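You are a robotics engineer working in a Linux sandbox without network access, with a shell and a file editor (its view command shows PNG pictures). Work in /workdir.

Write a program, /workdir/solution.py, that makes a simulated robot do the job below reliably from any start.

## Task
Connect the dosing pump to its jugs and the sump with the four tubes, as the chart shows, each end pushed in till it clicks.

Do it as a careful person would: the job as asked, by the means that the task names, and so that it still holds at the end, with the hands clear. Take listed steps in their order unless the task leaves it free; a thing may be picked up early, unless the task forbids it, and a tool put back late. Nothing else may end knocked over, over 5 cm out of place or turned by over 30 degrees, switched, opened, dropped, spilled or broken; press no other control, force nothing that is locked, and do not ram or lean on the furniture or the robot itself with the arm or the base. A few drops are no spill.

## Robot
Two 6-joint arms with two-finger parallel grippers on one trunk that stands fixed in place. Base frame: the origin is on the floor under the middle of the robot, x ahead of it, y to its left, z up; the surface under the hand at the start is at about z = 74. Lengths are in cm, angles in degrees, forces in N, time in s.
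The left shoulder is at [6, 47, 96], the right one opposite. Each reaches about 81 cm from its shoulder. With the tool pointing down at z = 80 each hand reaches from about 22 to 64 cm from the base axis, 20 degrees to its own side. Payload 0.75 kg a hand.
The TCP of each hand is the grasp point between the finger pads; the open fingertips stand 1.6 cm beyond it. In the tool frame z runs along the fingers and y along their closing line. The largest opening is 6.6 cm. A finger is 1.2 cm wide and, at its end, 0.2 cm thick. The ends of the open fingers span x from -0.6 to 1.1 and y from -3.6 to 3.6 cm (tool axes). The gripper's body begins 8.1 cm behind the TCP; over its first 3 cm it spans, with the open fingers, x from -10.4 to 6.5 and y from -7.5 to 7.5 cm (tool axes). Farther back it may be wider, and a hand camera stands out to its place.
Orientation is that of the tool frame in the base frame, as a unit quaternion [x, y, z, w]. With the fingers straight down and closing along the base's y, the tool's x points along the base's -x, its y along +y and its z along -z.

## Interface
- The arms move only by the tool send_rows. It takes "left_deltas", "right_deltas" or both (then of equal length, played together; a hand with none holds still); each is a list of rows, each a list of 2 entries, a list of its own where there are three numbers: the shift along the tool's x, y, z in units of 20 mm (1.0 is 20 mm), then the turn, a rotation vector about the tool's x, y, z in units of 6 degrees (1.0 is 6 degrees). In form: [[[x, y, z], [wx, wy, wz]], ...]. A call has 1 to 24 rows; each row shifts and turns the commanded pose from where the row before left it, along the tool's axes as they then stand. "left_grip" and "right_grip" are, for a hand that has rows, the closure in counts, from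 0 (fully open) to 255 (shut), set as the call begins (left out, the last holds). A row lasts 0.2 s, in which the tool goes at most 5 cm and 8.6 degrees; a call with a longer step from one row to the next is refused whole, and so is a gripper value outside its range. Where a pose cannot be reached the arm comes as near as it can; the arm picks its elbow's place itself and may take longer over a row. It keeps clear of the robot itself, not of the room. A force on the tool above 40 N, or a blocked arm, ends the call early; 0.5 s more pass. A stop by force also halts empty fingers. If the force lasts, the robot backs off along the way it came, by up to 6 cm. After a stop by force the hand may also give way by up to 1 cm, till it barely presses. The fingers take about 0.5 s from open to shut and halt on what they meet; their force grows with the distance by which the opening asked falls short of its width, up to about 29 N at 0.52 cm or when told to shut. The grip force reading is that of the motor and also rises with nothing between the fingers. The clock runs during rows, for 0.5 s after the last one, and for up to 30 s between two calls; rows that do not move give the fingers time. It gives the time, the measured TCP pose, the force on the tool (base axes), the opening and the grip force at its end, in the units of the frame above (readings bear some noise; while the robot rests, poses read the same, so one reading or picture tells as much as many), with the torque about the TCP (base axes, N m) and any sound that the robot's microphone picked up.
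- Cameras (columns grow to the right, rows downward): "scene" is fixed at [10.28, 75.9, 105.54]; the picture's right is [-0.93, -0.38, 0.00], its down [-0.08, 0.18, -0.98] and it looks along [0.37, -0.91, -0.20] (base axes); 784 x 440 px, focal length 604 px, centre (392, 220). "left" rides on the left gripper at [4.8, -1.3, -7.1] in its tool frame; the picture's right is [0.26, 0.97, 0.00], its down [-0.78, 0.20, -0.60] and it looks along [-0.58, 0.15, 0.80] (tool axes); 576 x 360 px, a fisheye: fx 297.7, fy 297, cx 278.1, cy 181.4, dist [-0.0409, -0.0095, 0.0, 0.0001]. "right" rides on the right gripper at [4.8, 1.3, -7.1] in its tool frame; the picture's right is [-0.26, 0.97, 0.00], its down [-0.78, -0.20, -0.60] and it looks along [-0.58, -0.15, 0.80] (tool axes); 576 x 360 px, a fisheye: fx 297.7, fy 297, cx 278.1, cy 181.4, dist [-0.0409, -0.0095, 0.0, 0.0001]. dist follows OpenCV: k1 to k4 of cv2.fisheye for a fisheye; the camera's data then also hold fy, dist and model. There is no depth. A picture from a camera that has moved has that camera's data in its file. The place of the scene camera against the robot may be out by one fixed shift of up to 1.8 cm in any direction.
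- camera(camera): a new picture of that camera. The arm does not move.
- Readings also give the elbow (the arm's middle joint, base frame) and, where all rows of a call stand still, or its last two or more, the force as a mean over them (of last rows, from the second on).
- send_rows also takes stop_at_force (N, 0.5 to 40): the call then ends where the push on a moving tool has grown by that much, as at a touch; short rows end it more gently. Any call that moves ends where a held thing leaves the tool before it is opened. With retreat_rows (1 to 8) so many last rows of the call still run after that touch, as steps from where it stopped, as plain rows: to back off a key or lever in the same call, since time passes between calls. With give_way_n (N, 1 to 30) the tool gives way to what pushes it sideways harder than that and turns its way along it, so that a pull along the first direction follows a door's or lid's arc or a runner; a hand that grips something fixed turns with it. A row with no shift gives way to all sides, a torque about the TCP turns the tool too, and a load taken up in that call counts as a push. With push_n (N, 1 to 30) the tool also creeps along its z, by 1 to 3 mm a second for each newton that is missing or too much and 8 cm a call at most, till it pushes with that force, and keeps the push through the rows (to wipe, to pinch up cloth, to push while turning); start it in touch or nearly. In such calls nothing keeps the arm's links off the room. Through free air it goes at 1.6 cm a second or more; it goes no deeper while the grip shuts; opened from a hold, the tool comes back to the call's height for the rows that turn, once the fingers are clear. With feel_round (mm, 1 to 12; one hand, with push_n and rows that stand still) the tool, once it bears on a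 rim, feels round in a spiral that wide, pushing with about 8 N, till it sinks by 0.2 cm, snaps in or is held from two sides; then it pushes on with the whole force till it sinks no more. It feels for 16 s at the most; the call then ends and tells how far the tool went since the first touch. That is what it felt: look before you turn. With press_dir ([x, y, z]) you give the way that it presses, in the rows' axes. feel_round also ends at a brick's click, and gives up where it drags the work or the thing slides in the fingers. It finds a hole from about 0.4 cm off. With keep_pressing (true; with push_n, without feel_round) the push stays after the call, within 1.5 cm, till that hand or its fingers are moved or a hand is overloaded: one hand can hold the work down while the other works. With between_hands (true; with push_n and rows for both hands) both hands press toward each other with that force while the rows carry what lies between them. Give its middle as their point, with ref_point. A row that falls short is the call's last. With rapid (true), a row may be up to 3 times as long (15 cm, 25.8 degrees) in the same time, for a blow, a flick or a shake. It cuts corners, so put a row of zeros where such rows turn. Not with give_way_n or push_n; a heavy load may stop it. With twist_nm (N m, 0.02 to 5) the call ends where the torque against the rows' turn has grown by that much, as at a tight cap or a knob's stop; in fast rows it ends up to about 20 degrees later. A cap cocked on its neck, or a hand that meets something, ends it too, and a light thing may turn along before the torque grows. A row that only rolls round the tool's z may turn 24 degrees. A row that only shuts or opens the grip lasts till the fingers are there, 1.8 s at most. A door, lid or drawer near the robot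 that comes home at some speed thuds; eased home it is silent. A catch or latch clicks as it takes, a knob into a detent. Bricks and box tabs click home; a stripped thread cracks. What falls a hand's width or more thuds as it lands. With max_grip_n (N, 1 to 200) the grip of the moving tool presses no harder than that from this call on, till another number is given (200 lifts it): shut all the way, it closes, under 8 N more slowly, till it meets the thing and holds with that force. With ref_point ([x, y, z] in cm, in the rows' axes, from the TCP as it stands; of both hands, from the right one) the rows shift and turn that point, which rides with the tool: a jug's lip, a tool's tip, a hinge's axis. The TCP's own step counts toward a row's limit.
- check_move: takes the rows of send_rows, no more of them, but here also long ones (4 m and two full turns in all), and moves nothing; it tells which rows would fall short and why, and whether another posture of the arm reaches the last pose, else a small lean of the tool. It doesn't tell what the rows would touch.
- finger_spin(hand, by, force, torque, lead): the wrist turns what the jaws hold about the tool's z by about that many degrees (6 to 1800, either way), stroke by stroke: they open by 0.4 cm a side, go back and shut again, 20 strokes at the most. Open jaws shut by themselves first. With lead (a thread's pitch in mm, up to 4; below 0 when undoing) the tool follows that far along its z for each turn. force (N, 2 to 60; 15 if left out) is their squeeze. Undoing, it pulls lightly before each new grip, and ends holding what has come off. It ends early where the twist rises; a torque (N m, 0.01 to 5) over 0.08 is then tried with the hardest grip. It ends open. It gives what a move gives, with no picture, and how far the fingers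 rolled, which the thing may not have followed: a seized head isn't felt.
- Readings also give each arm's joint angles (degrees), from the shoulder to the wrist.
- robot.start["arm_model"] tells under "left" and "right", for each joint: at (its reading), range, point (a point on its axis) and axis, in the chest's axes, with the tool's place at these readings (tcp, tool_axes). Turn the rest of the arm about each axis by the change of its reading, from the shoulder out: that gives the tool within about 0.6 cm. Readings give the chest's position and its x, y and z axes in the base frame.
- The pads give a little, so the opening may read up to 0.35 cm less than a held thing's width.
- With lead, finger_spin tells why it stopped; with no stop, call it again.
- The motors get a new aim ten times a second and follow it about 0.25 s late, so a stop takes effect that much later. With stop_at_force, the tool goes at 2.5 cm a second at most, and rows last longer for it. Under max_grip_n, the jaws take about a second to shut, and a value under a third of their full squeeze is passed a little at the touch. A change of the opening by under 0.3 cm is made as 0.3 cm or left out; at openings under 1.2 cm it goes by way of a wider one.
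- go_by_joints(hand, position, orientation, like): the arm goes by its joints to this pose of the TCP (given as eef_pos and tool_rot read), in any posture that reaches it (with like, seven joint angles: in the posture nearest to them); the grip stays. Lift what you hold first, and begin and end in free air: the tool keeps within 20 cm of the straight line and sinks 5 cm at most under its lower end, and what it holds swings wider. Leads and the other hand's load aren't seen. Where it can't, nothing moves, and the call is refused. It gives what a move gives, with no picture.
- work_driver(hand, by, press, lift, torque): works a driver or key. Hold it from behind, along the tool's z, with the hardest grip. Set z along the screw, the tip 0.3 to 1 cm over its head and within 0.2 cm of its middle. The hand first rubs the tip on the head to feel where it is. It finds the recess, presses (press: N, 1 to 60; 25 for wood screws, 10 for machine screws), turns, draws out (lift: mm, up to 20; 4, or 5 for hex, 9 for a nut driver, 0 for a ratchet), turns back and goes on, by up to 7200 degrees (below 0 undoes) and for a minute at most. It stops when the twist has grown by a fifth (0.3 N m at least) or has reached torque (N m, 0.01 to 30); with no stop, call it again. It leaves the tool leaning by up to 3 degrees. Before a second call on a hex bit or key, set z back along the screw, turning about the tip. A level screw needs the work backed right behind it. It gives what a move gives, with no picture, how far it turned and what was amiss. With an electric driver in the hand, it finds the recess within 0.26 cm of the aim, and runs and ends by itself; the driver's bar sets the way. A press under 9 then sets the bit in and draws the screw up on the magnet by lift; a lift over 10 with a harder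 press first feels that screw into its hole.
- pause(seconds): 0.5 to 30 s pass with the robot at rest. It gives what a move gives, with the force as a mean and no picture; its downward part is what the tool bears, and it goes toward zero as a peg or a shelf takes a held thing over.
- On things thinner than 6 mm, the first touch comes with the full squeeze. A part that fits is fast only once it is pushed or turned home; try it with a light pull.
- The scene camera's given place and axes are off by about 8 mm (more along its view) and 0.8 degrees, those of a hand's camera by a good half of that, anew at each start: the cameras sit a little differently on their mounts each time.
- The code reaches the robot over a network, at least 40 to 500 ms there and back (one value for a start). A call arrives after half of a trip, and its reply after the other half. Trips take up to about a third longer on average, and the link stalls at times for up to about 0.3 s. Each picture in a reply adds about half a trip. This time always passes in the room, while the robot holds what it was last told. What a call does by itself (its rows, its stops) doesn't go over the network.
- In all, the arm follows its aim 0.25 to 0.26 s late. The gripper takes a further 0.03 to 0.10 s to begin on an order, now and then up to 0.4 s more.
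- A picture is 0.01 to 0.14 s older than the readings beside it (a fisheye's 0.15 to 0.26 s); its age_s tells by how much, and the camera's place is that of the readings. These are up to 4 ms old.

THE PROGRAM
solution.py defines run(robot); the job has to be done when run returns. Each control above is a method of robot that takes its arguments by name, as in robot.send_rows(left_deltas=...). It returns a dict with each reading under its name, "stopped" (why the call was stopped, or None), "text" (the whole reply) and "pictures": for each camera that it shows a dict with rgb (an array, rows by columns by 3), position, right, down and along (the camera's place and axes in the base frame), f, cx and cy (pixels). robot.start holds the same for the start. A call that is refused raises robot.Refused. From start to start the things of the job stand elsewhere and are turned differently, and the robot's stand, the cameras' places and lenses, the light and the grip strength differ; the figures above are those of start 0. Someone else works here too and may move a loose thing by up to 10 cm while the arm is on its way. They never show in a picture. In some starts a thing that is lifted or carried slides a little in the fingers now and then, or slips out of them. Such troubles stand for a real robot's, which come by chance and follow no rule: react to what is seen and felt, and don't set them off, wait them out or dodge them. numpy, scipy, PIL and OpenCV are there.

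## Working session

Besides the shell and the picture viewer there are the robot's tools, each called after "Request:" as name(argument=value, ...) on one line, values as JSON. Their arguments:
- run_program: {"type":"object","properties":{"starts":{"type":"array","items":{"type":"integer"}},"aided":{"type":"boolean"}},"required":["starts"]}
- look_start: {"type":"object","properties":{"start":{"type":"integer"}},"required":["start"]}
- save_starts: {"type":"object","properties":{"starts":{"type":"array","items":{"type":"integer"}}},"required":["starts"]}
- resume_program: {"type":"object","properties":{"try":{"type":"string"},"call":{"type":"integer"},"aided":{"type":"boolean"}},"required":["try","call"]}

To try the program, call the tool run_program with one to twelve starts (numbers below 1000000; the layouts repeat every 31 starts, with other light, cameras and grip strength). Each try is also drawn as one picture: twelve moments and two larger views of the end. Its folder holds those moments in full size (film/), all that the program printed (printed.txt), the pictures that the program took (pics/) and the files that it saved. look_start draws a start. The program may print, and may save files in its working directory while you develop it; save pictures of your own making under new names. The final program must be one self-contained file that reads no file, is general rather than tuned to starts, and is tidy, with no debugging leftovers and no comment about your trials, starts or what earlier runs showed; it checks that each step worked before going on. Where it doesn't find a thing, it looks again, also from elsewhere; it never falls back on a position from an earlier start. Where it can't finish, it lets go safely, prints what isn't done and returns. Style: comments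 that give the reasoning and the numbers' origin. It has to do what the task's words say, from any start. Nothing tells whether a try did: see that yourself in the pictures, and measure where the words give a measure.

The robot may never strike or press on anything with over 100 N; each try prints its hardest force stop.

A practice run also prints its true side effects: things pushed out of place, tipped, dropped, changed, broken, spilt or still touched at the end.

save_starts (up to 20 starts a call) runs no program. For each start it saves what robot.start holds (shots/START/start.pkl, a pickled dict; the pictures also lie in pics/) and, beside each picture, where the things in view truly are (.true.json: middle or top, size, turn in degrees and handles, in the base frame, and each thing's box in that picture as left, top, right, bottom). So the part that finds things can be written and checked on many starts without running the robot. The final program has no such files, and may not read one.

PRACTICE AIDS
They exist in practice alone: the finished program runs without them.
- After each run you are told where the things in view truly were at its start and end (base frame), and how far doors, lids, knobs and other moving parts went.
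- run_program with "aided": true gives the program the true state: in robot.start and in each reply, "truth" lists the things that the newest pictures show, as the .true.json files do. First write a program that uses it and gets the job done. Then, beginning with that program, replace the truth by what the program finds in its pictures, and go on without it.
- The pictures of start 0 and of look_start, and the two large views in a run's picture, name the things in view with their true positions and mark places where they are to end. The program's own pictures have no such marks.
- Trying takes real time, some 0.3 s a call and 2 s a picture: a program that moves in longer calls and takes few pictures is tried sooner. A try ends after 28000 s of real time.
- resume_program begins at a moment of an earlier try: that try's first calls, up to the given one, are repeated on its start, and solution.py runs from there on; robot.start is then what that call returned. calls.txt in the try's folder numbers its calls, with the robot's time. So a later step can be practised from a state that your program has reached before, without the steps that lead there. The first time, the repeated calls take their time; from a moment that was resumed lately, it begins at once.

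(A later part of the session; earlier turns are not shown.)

Request:
run_program(starts=[300,301,302,303,304,305,306,307,308,309,310,311])

```text
start 300: the program ran to its end; ended at 850 s after 421 calls; force stops 0; side effects: none; picture: runs/035_start300/film.png
truly, at the start (base frame, cm): red dosing tube middle [39.2, 21.4, 74.3]; red tube plug middle [40.7, 9.9, 74.8], turned 22.0 degrees; red tube plug middle [45.0, 11.3, 74.8], turned -165.0 degrees; blue dosing tube middle [41.8, 14.0, 75.0]; blue tube plug middle [33.6, 5.6, 74.8], turned -24.0 degrees; blue tube plug middle [37.7, 3.6, 74.8], turned -27.0 degrees; red dosing tube middle [29.1, -14.8, 74.4]; red tube plug middle [29.9, -3.1, 74.8], turned -13.0 degrees; red tube plug middle [34.3, -4.3, 74.8], turned 163.0 degrees; blue dosing tube middle [43.5, -13.3, 74.3]; blue tube plug middle [39.8, -2.7, 74.8], turned -164.0 degrees; blue tube plug middle [44.2, -1.4, 74.8], turned 19.0 degrees; nano sump middle [52.2, -20.1, 79.3], turned -91.0 degrees; twin dosing pump middle [56.9, 3.7, 78.0], turned -102.0 degrees; buffer jug middle [56.2, 20.3, 79.9], turned -90.0 degrees; calcium jug middle [54.9, 32.9, 79.9], turned -85.0 degrees
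truly, at the end (base frame, cm): red dosing tube middle [55.4, 21.0, 93.9]; red tube plug middle [52.1, 32.7, 85.7], turned 81.0 degrees; red tube plug middle [54.9, 11.2, 83.1], turned -133.0 degrees; blue dosing tube middle [56.4, 8.8, 93.6]; blue tube plug middle [53.2, 20.3, 85.7], turned 91.0 degrees; blue tube plug middle [52.9, 1.8, 83.2], turned -146.0 degrees; red dosing tube middle [53.8, -3.6, 93.3]; red tube plug middle [47.8, -14.8, 85.7], turned 98.0 degrees; red tube plug middle [54.1, 7.0, 83.2], turned -33.0 degrees; blue dosing tube middle [52.8, -11.6, 93.9]; blue tube plug middle [47.7, -21.2, 85.8], turned 78.0 degrees; blue tube plug middle [52.1, -2.3, 83.2], turned -47.0 degrees; calcium jug middle [55.1, 32.9, 79.9], turned -85.0 degrees
All eight plugs clicked home.

start 301: the program ran to its end; ended at 689 s after 417 calls; force stops 0; side effects: none; picture: runs/035_start301/film.png
truly, at the start (base frame, cm): red dosing tube middle [45.0, 14.2, 74.5]; red tube plug middle [40.6, 4.8, 74.8], turned -19.0 degrees; red tube plug middle [44.4, 2.3, 74.9], turned 5.0 degrees; blue dosing tube middle [39.8, 26.4, 74.4]; blue tube plug middle [31.4, 18.3, 74.8], turned 144.0 degrees; blue tube plug middle [35.2, 15.7, 74.8], turned -32.0 degrees; red dosing tube middle [29.1, -23.4, 74.4]; red tube plug middle [31.0, -11.9, 74.8], turned -19.0 degrees; red tube plug middle [35.3, -13.5, 74.8], turned 157.0 degrees; blue dosing tube middle [45.4, -15.4, 74.4]; blue tube plug middle [40.0, -5.0, 74.8], turned -166.0 degrees; blue tube plug middle [44.4, -3.7, 74.8], turned 19.0 degrees; buffer jug middle [53.7, 17.7, 79.9], turned -87.0 degrees; calcium jug middle [54.6, 29.9, 79.9], turned -90.0 degrees; twin dosing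 pump middle [54.6, 1.0, 78.0], turned -78.0 degrees; nano sump middle [56.9, -24.1, 79.3], turned -90.0 degrees
truly, at the end (base frame, cm): red dosing tube middle [53.7, 17.7, 92.4]; red tube plug middle [51.6, 29.9, 85.7], turned 98.0 degrees; red tube plug middle [49.7, 7.0, 83.1], turned -141.0 degrees; blue dosing tube middle [53.9, 6.5, 93.9]; blue tube plug middle [50.7, 17.5, 85.7], turned 81.0 degrees; blue tube plug middle [51.7, -2.4, 83.2], turned -155.0 degrees; red dosing tube middle [54.6, -7.2, 93.6]; red tube plug middle [52.3, -18.9, 85.7], turned 109.0 degrees; red tube plug middle [50.6, 2.8, 83.1], turned -17.0 degrees; blue dosing tube middle [54.7, -13.9, 92.5]; blue tube plug middle [52.3, -25.3, 85.8], turned 117.0 degrees; blue tube plug middle [52.7, -6.5, 83.2], turned -16.0 degrees; calcium jug middle [54.6, 29.9, 79.9], turned -90.0 degrees
All eight plugs clicked home.

start 302: the program ran to its end; ended at 707 s after 392 calls; force stops 0; side effects: none; picture: runs/035_start302/film.png
truly, at the start (base frame, cm): red dosing tube middle [33.3, 16.5, 74.5]; red tube plug middle [35.5, 5.3, 74.8], turned -159.0 degrees; red tube plug middle [39.8, 7.1, 74.8], turned 24.0 degrees; blue dosing tube middle [32.3, 28.0, 74.3]; blue tube plug middle [27.0, 17.6, 74.8], turned 167.0 degrees; blue tube plug middle [31.4, 16.3, 74.8], turned -12.0 degrees; red dosing tube middle [28.2, -16.0, 74.4]; red tube plug middle [25.5, -4.6, 74.8], turned 4.0 degrees; red tube plug middle [30.2, -4.5, 74.8], turned -180.0 degrees; blue dosing tube middle [37.5, -13.1, 74.4]; blue tube plug middle [34.9, -1.7, 74.8], turned 180.0 degrees; blue tube plug middle [39.5, -1.5, 74.8], turned 5.0 degrees; nano sump middle [47.9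, -19.3, 79.3], turned -91.0 degrees; twin dosing pump middle [49.8, 6.1, 78.0], turned -87.0 degrees; buffer jug middle [48.9, 23.9, 79.9], turned -78.0 degrees; calcium jug middle [48.0, 35.6, 79.9], turned -85.0 degrees
truly, at the end (base frame, cm): red dosing tube middle [48.9, 23.1, 93.2]; red tube plug middle [45.0, 35.3, 85.8], turned 85.0 degrees; red tube plug middle [45.8, 12.8, 83.1], turned -113.0 degrees; blue dosing tube middle [49.8, 12.3, 93.2]; blue tube plug middle [46.0, 23.2, 85.7], turned 92.0 degrees; blue tube plug middle [46.3, 3.3, 83.1], turned -122.0 degrees; red dosing tube middle [48.3, -2.6, 93.3]; red tube plug middle [43.6, -14.0, 85.7], turned 88.0 degrees; red tube plug middle [46.0, 8.6, 83.1], turned -26.0 degrees; blue dosing tube middle [47.6, -9.2, 92.4]; blue tube plug middle [43.4, -20.4, 85.7], turned 78.0 degrees; blue tube plug middle [46.5, -1.0, 83.1], turned -42.0 degrees; calcium jug middle [48.0, 35.6, 79.9], turned -85.0 degrees; buffer jug middle [48.9, 23.9, 79.9], turned -78.0 degrees; nano sump middle [47.9, -19.3, 79.3], turned -91.0 degrees
calcium jug: the plug does not lie as it did
All eight plugs clicked home.

start 303: the program ran to its end; ended at 816 s after 418 calls; force stops 0; side effects: none; picture: runs/035_start303/film.png
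truly, at the start (base frame, cm): red dosing tube middle [34.6, -0.8, 74.4]; red tube plug middle [33.3, -12.4, 74.8], turned 7.0 degrees; red tube plug middle [37.8, -12.0, 74.8], turned -177.0 degrees; blue dosing tube middle [42.5, 6.2, 74.4]; blue tube plug middle [39.0, -5.0, 74.8], turned 172.0 degrees; blue tube plug middle [43.6, -5.5, 74.8], turned -4.0 degrees; red dosing tube middle [32.7, -36.8, 74.4]; red tube plug middle [29.3, -25.6, 74.8], turned 7.0 degrees; red tube plug middle [33.9, -25.2, 74.8], turned -176.0 degrees; blue dosing tube middle [41.8, -35.2, 74.4]; blue tube plug middle [39.4, -23.7, 74.8], turned 178.0 degrees; blue tube plug middle [44.0, -23.7, 74.8], turned 3.0 degrees; buffer jug middle [55.3, 6.7, 79.9], turned -88.0 degrees; twin dosing pump middle [53.8, -10.2, 78.0], turned -99.0 degrees; calcium jug middle [59.2, 19.0, 79.9], turned -71.0 degrees; nano sump middle [56.0, -34.1, 79.3], turned -87.0 degrees
truly, at the end (base frame, cm): red dosing tube middle [56.8, 6.1, 93.2]; red tube plug middle [56.4, 18.1, 85.7], turned 80.0 degrees; red tube plug middle [51.3, -2.7, 83.1], turned -109.0 degrees; blue dosing tube middle [55.9, -4.1, 92.1]; blue tube plug middle [52.4, 6.5, 85.9], turned 87.0 degrees; blue tube plug middle [49.9, -12.2, 83.2], turned -88.0 degrees; red dosing tube middle [47.2, -18.6, 86.8]; red tube plug middle [50.6, -6.9, 83.1], turned 14.0 degrees; red tube plug middle [51.2, -29.2, 85.8], turned 114.0 degrees; blue dosing tube middle [52.4, -24.3, 94.2]; blue tube plug middle [51.6, -35.5, 85.8], turned 108.0 degrees; blue tube plug middle [49.1, -16.4, 83.3], turned -24.0 degrees; nano sump middle [56.0, -34.1, 79.3], turned -87.0 degrees
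All eight plugs clicked home.

start 304: the program ran to its end; ended at 739 s after 397 calls; force stops 0; side effects: none; picture: runs/035_start304/film.png
truly, at the start (base frame, cm): red dosing tube middle [37.5, 8.2, 74.4]; red tube plug middle [34.7, -3.0, 74.8], turned 2.0 degrees; red tube plug middle [39.2, -3.4, 74.8], turned 176.0 degrees; blue dosing tube middle [34.4, 19.8, 74.5]; blue tube plug middle [31.8, 8.2, 74.8], turned 176.0 degrees; blue tube plug middle [36.4, 8.5, 74.8], turned -88.0 degrees; red dosing tube middle [34.3, -29.5, 74.5]; red tube plug middle [28.9, -19.1, 74.8], turned 19.0 degrees; red tube plug middle [30.8, -18.8, 74.8], turned -65.0 degrees; blue dosing tube middle [36.7, -20.5, 74.4]; blue tube plug middle [39.1, -8.8, 74.8], turned 151.0 degrees; blue tube plug middle [43.1, -11.0, 74.8], turned 154.0 degrees; buffer jug middle [51.9, 13.1, 79.9], turned -93.0 degrees; twin dosing pump middle [54.3, -4.5, 78.0], turned -95.0 degrees; calcium jug middle [55.5, 24.1, 79.9], turned -95.0 degrees; nano sump middle [52.5, -27.0, 79.3], turned -88.0 degrees
truly, at the end (base frame, cm): red dosing tube middle [53.9, 12.4, 93.7]; red tube plug middle [52.5, 24.4, 85.7], turned 61.0 degrees; red tube plug middle [51.4, 2.7, 83.2], turned -135.0 degrees; blue dosing tube middle [53.5, 2.4, 93.2]; blue tube plug middle [48.9, 13.2, 85.8], turned 91.0 degrees; blue tube plug middle [50.5, -6.8, 83.2], turned -137.0 degrees; red dosing tube middle [52.0, -10.9, 94.0]; red tube plug middle [47.9, -22.0, 85.8], turned 87.0 degrees; red tube plug middle [51.0, -1.5, 83.2], turned -41.0 degrees; blue dosing tube middle [51.6, -18.4, 94.4]; blue tube plug middle [48.1, -28.4, 85.7], turned 106.0 degrees; blue tube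 plug middle [50.1, -11.0, 83.2], turned -39.0 degrees; nano sump middle [52.5, -27.0, 79.3], turned -88.0 degrees
All eight plugs clicked home.

start 305: the program ran to its end; ended at 633 s after 381 calls; force stops 0; side effects: none; picture: runs/035_start305/film.png
truly, at the start (base frame, cm): red dosing tube middle [39.3, -0.3, 74.4]; red tube plug middle [41.3, -11.8, 74.8], turned 24.0 degrees; red tube plug middle [45.6, -10.1, 74.8], turned -161.0 degrees; blue dosing tube middle [29.3, 6.4, 74.4]; blue tube plug middle [31.8, -5.0, 74.8], turned -158.0 degrees; blue tube plug middle [36.0, -3.2, 74.8], turned 26.0 degrees; red dosing tube middle [35.2, -25.0, 74.4]; red tube plug middle [29.9, -14.6, 74.8], turned 18.0 degrees; red tube plug middle [34.3, -13.4, 74.8], turned -166.0 degrees; blue dosing tube middle [45.1, -29.4, 74.4]; blue tube plug middle [42.2, -18.0, 74.8], turned -179.0 degrees; blue tube plug middle [46.8, -17.8, 74.8], turned 6.0 degrees; buffer jug middle [52.1, 3.2, 79.9], turned -84.0 degrees; calcium jug middle [52.4, 16.5, 79.9], turned -74.0 degrees; nano sump middle [56.1, -37.4, 79.3], turned -103.0 degrees; twin dosing pump middle [57.5, -14.0, 78.0], turned -98.0 degrees
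truly, at the end (base frame, cm): red dosing tube middle [54.9, 4.1, 93.3]; red tube plug middle [49.5, 15.7, 85.7], turned 93.0 degrees; red tube plug middle [54.8, -6.6, 83.1], turned -112.0 degrees; blue dosing tube middle [55.9, -6.4, 91.9]; blue tube plug middle [49.1, 2.8, 85.7], turned 71.0 degrees; blue tube plug middle [53.6, -16.1, 83.1], turned -83.0 degrees; red dosing tube middle [56.1, -20.0, 93.8]; red tube plug middle [52.9, -31.3, 85.8], turned 111.0 degrees; red tube plug middle [54.3, -10.8, 83.1], turned -39.0 degrees; blue dosing tube middle [55.3, -27.9, 94.3]; blue tube plug middle [51.5, -37.5, 85.7], turned 80.0 degrees; blue tube plug middle [53.0, -20.3, 83.2], turned -53.0 degrees; nano sump middle [56.1, -37.4, 79.3], turned -103.0 degrees
All eight plugs clicked home.

start 306: the program ran to its end; ended at 659 s after 380 calls; force stops 0; side effects: none; picture: runs/035_start306/film.png
truly, at the start (base frame, cm): red dosing tube middle [39.8, 7.1, 74.4]; red tube plug middle [38.0, -4.4, 74.8], turned 5.0 degrees; red tube plug middle [42.6, -4.2, 74.8], turned -180.0 degrees; blue dosing tube middle [29.6, 14.0, 74.4]; blue tube plug middle [25.1, 3.2, 74.8], turned 167.0 degrees; blue tube plug middle [29.6, 2.3, 74.8], turned -9.0 degrees; red dosing tube middle [26.8, -33.4, 74.4]; red tube plug middle [26.7, -21.7, 74.8], turned -9.0 degrees; red tube plug middle [31.2, -22.6, 74.8], turned 167.0 degrees; blue dosing tube middle [38.0, -19.5, 74.4]; blue tube plug middle [29.6, -11.4, 74.8], turned -147.0 degrees; blue tube plug middle [33.4, -8.8, 74.8], turned 38.0 degrees; nano sump middle [52.0, -26.7, 79.3], turned -86.0 degrees; buffer jug middle [48.3, 12.0, 79.9], turned -85.0 degrees; twin dosing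 pump middle [51.1, -4.0, 78.0], turned -91.0 degrees; calcium jug middle [48.7, 25.2, 79.9], turned -102.0 degrees
truly, at the end (base frame, cm): red dosing tube middle [48.6, 13.4, 93.6]; red tube plug middle [45.7, 25.8, 85.7], turned 75.0 degrees; red tube plug middle [47.7, 3.0, 83.1], turned -122.0 degrees; blue dosing tube middle [50.4, 1.9, 93.2]; blue tube plug middle [45.4, 11.8, 85.8], turned 81.0 degrees; blue tube plug middle [47.5, -6.6, 83.2], turned -136.0 degrees; red dosing tube middle [49.8, -10.3, 93.7]; red tube plug middle [47.1, -21.8, 85.7], turned 129.0 degrees; red tube plug middle [47.6, -1.3, 83.2], turned -22.0 degrees; blue dosing tube middle [50.3, -18.1, 94.3]; blue tube plug middle [47.6, -28.2, 85.7], turned 98.0 degrees; blue tube plug middle [47.4, -10.9, 83.1], turned -36.0 degrees; calcium jug middle [48.7, 25.2, 79.9], turned -102.0 degrees; nano sump middle [52.0, -26.7, 79.3], turned -86.0 degrees
All eight plugs clicked home.

start 307: the program ran to its end; ended at 696 s after 424 calls; force stops 0; side effects: none; picture: runs/035_start307/film.png
truly, at the start (base frame, cm): red dosing tube middle [42.9, 12.2, 74.3]; red tube plug middle [39.5, 1.3, 74.8], turned -9.0 degrees; red tube plug middle [44.1, 0.5, 74.8], turned 168.0 degrees; blue dosing tube middle [33.8, 19.2, 74.4]; blue tube plug middle [28.8, 8.6, 74.8], turned 164.0 degrees; blue tube plug middle [33.2, 7.5, 74.8], turned -12.0 degrees; red dosing tube middle [32.1, -33.0, 74.4]; red tube plug middle [31.3, -21.3, 74.8], turned -6.0 degrees; red tube plug middle [35.9, -22.0, 74.8], turned -78.0 degrees; blue dosing tube middle [35.2, -20.4, 74.4]; blue tube plug middle [34.9, -8.7, 74.8], turned 167.0 degrees; blue tube plug middle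 [39.4, -9.5, 74.8], turned -7.0 degrees; buffer jug middle [51.3, 11.7, 79.9], turned -93.0 degrees; twin dosing pump middle [52.3, -5.3, 78.0], turned -89.0 degrees; nano sump middle [53.7, -27.7, 79.3], turned -89.0 degrees; calcium jug middle [54.5, 24.0, 79.9], turned -90.0 degrees
truly, at the end (base frame, cm): red dosing tube middle [52.9, 11.6, 93.0]; red tube plug middle [51.5, 24.0, 85.7], turned 72.0 degrees; red tube plug middle [48.6, 1.6, 83.1], turned -103.0 degrees; blue dosing tube middle [52.9, 1.2, 92.3]; blue tube plug middle [48.3, 11.8, 85.7], turned 71.0 degrees; blue tube plug middle [48.8, -8.0, 83.2], turned -89.0 degrees; red dosing tube middle [52.5, -12.2, 93.9]; red tube plug middle [49.1, -22.6, 85.7], turned 106.0 degrees; red tube plug middle [48.7, -2.7, 83.2], turned -33.0 degrees; blue dosing tube middle [51.7, -17.7, 92.9]; blue tube plug middle [49.2, -29.0, 85.8], turned 101.0 degrees; blue tube plug middle [49.0, -12.2, 83.2], turned -32.0 degrees; nano sump middle [53.7, -27.7, 79.3], turned -89.0 degrees
All eight plugs clicked home.

start 308: the program ran to its end; ended at 762 s after 416 calls; force stops 0; side effects: none; picture: runs/035_start308/film.png
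truly, at the start (base frame, cm): red dosing tube middle [44.1, 14.6, 74.6]; red tube plug middle [39.1, 4.3, 74.8], turned -8.0 degrees; red tube plug middle [43.5, 3.0, 74.8], turned -14.0 degrees; blue dosing tube middle [38.3, 26.5, 74.3]; blue tube plug middle [37.4, 14.9, 74.8], turned -175.0 degrees; blue tube plug middle [42.0, 15.4, 74.8], turned 17.0 degrees; red dosing tube middle [37.9, -27.7, 74.3]; red tube plug middle [37.1, -16.1, 74.8], turned 2.0 degrees; red tube plug middle [41.6, -16.7, 74.8], turned 129.0 degrees; blue dosing tube middle [38.6, -16.2, 74.6]; blue tube plug middle [37.8, -4.4, 74.8], turned 148.0 degrees; blue tube plug middle [41.7, -6.8, 74.8], turned -29.0 degrees; nano sump middle [56.0, -25.0, 79.3], turned -90.0 degrees; twin dosing pump middle [54.2, -0.2, 78.0], turned -97.0 degrees; buffer jug middle [55.4, 17.6, 79.9], turned -93.0 degrees
truly, at the end (base frame, cm): red dosing tube middle [57.7, 16.1, 93.3]; red tube plug middle [58.4, 28.7, 85.8], turned 61.0 degrees; red tube plug middle [51.5, 7.1, 83.1], turned -116.0 degrees; blue dosing tube middle [55.1, 6.1, 92.9]; blue tube plug middle [52.4, 17.8, 85.8], turned 83.0 degrees; blue tube plug middle [50.3, -2.5, 83.1], turned -157.0 degrees; red dosing tube middle [53.8, -7.4, 93.5]; red tube plug middle [51.5, -19.8, 85.7], turned 106.0 degrees; red tube plug middle [51.0, 2.8, 83.2], turned -25.0 degrees; blue dosing tube middle [47.5, -14.1, 93.5]; blue tube plug middle [51.5, -26.2, 85.7], turned 110.0 degrees; blue tube plug middle [49.9, -6.7, 83.2], turned 35.0 degrees
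sump B: the plug does not lie as it did
All eight plugs clicked home.

start 309: the program ran to its end; ended at 870 s after 450 calls; force stops 0; side effects: none; picture: runs/035_start309/film.png
truly, at the start (base frame, cm): red dosing tube middle [42.3, 11.3, 74.3]; red tube plug middle [36.0, 1.9, 74.8], turned -29.0 degrees; red tube plug middle [40.0, -0.4, 74.8], turned 149.0 degrees; blue dosing tube middle [24.8, 14.4, 74.4]; blue tube plug middle [25.8, 2.8, 74.8], turned -165.0 degrees; blue tube plug middle [30.3, 4.1, 74.8], turned 19.0 degrees; red dosing tube middle [24.6, -21.6, 74.4]; red tube plug middle [24.2, -9.9, 74.8], turned -7.0 degrees; red tube plug middle [28.8, -10.7, 74.8], turned 169.0 degrees; blue dosing tube middle [36.4, -19.0, 74.4]; blue tube plug middle [32.7, -7.9, 74.8], turned -175.0 degrees; blue tube plug middle [37.3, -7.4, 74.8], turned 10.0 degrees; buffer jug middle [52.4, 16.6, 79.9], turned -79.0 degrees; calcium jug middle [50.6, 28.4, 79.9], turned -90.0 degrees; twin dosing pump middle [48.8, -0.7, 78.0], turned -90.0 degrees; nano sump middle [51.2, -23.2, 79.3], turned -82.0 degrees
truly, at the end (base frame, cm): red dosing tube middle [47.0, 14.9, 91.2]; red tube plug middle [47.6, 28.4, 85.7], turned 91.0 degrees; red tube plug middle [45.2, 6.2, 83.2], turned -124.0 degrees; blue dosing tube middle [51.3, 4.5, 92.9]; blue tube plug middle [49.5, 16.0, 85.8], turned 78.0 degrees; blue tube plug middle [45.2, -3.4, 83.1], turned -141.0 degrees; red dosing tube middle [49.6, -7.1, 92.8]; red tube plug middle [46.1, -18.7, 85.8], turned 99.0 degrees; red tube plug middle [45.2, 2.0, 83.1], turned -50.0 degrees; blue dosing tube middle [48.7, -14.6, 94.2]; blue tube plug middle [47.0, -25.0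, 85.7], turned 109.0 degrees; blue tube plug middle [45.2, -7.6, 83.1], turned -28.0 degrees; calcium jug middle [50.6, 28.4, 79.9], turned -90.0 degrees; nano sump middle [51.3, -23.2, 79.3], turned -82.0 degrees
buffer jug: the left arm stopped: out of reach
All eight plugs clicked home.

start 310: the program ran to its end; ended at 761 s after 404 calls; force stops 0; side effects: none; picture: runs/035_start310/film.png
truly, at the start (base frame, cm): red dosing tube middle [35.8, 4.9, 74.3]; red tube plug middle [29.0, -4.7, 74.8], turned -19.0 degrees; red tube plug middle [33.3, -6.3, 74.8], turned 158.0 degrees; blue dosing tube middle [30.5, 20.3, 74.4]; blue tube plug middle [28.7, 8.7, 74.8], turned -179.0 degrees; blue tube plug middle [33.3, 8.9, 74.8], turned 6.0 degrees; red dosing tube middle [28.1, -34.3, 74.4]; red tube plug middle [26.5, -22.7, 74.8], turned -2.0 degrees; red tube plug middle [31.1, -23.0, 74.8], turned 175.0 degrees; blue dosing tube middle [38.6, -32.1, 74.4]; blue tube plug middle [37.3, -20.5, 74.8], turned 173.0 degrees; blue tube plug middle [41.9, -20.9, 74.8], turned -2.0 degrees; nano sump middle [50.9, -29.0, 79.3], turned -88.0 degrees; buffer jug middle [50.6, 12.3, 79.9], turned -107.0 degrees; twin dosing pump middle [52.0, -5.0, 78.0], turned -85.0 degrees; calcium jug middle [50.6, 24.3, 79.9], turned -91.0 degrees
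truly, at the end (base frame, cm): red dosing tube middle [50.1, 12.0, 93.4]; red tube plug middle [47.6, 24.3, 85.7], turned 69.0 degrees; red tube plug middle [47.9, 1.6, 83.1], turned -146.0 degrees; blue dosing tube middle [51.2, 1.7, 93.5]; blue tube plug middle [47.7, 13.1, 85.8], turned 81.0 degrees; blue tube plug middle [48.7, -7.9, 83.2], turned -138.0 degrees; red dosing tube middle [50.2, -12.5, 93.4]; red tube plug middle [46.2, -24.0, 85.7], turned 108.0 degrees; red tube plug middle [48.3, -2.6, 83.2], turned -28.0 degrees; blue dosing tube middle [50.4, -20.3, 94.3]; blue tube plug middle [46.4, -30.4, 85.8], turned 90.0 degrees; blue tube plug middle [49.1, -12.1, 83.2], turned -40.0 degrees; nano sump middle [50.9, -29.0, 79.3], turned -88.0 degrees; calcium jug middle [50.6, 24.3, 79.9], turned -91.0 degrees
All eight plugs clicked home.

start 311: the program ran to its end; ended at 667 s after 392 calls; force stops 0; side effects: none; picture: runs/035_start311/film.png
truly, at the start (base frame, cm): red dosing tube middle [42.0, 14.3, 74.5]; red tube plug middle [42.3, 2.1, 74.8], turned -8.0 degrees; red tube plug middle [50.5, 5.5, 74.8], turned 28.0 degrees; blue dosing tube middle [38.5, 9.7, 74.4]; blue tube plug middle [33.5, -0.9, 74.8], turned 165.0 degrees; blue tube plug middle [38.0, -1.9, 74.8], turned 123.0 degrees; red dosing tube middle [36.7, -28.2, 74.5]; red tube plug middle [33.0, -16.5, 74.8], turned 8.0 degrees; red tube plug middle [38.2, -17.0, 74.8], turned -37.0 degrees; blue dosing tube middle [42.7, -26.4, 74.8]; blue tube plug middle [45.4, -15.4, 74.7], turned 171.0 degrees; blue tube plug middle [48.2, -16.5, 74.8], turned 161.0 degrees; buffer jug middle [58.1, 17.8, 79.9], turned -92.0 degrees; twin dosing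 pump middle [57.0, -0.2, 78.0], turned -89.0 degrees; calcium jug middle [58.0, 28.2, 79.9], turned -91.0 degrees; nano sump middle [57.8, -22.3, 79.3], turned -86.0 degrees
truly, at the end (base frame, cm): red dosing tube middle [56.9, 16.4, 93.5]; red tube plug middle [55.0, 28.3, 85.8], turned 83.0 degrees; red tube plug middle [53.3, 6.7, 83.1], turned -133.0 degrees; blue dosing tube middle [57.1, 6.2, 93.7]; blue tube plug middle [55.1, 17.9, 85.7], turned 82.0 degrees; blue tube plug middle [53.4, -2.9, 83.2], turned -164.0 degrees; red dosing tube middle [55.8, -6.2, 93.9]; red tube plug middle [52.9, -17.4, 85.7], turned 109.0 degrees; red tube plug middle [53.4, 2.5, 83.2], turned -35.0 degrees; blue dosing tube middle [51.6, -15.2, 84.6]; blue tube plug middle [53.4, -23.8, 85.7], turned -91.0 degrees; blue tube plug middle [53.5, -7.2, 83.2], turned -104.0 degrees
sump B: the plug does not lie as it did
All eight plugs clicked home.
```

View /workdir/runs/035_start303/film.png

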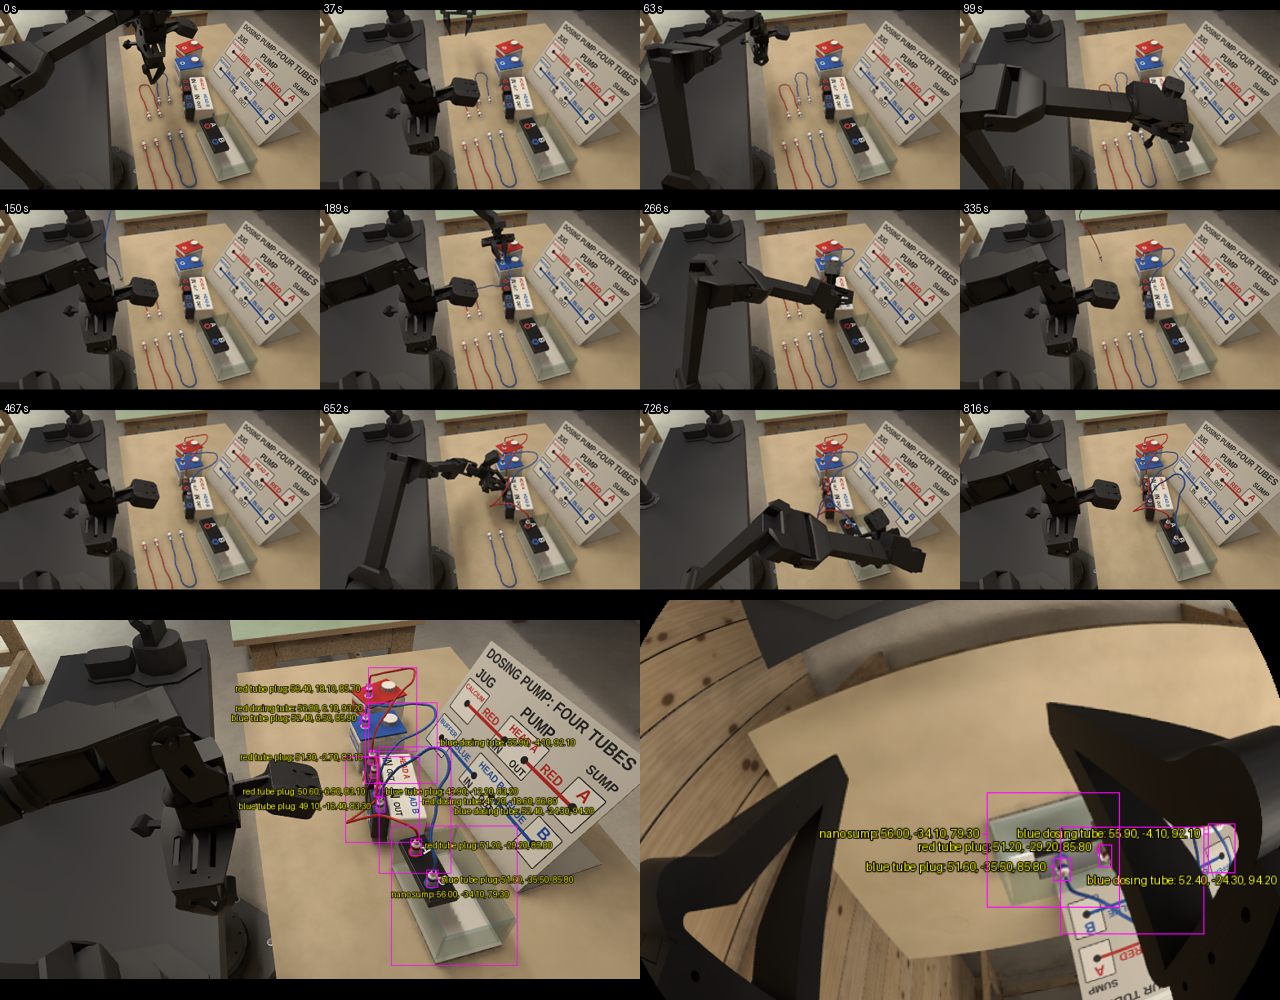

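```bash
cd /workdir/runs; ls 035_start309; ls 035_start309/pics | wc -l; sed -n 50,75p 035_start309/calls.txt | cut -c1-160; ls 035_start303/pics | tail -5
```

```text
calls.txt
film
film.png
pics
printed.txt
solution.py
190
50 105.6 s camera
51 112.6 s send_rows
52 118.2 s send_rows
53 119.8 s send_rows
54 120.0 s camera
55 122.2 s send_rows
56 122.5 s camera
57 124.0 s send_rows
58 125.6 s send_rows
59 127.0 s send_rows
60 128.2 s send_rows
61 129.4 s send_rows
62 131.3 s send_rows
63 136.4 s send_rows
64 136.6 s camera
65 140.1 s send_rows
66 140.4 s camera
67 146.9 s send_rows
68 152.6 s send_rows
69 152.8 s camera
70 154.7 s send_rows
71 155.0 s camera
72 156.5 s send_rows
73 157.9 s send_rows
74 159.3 s send_rows
75 160.5 s send_rows
447_right.png
449_right.json
449_right.png
452_right.json
452_right.png
```

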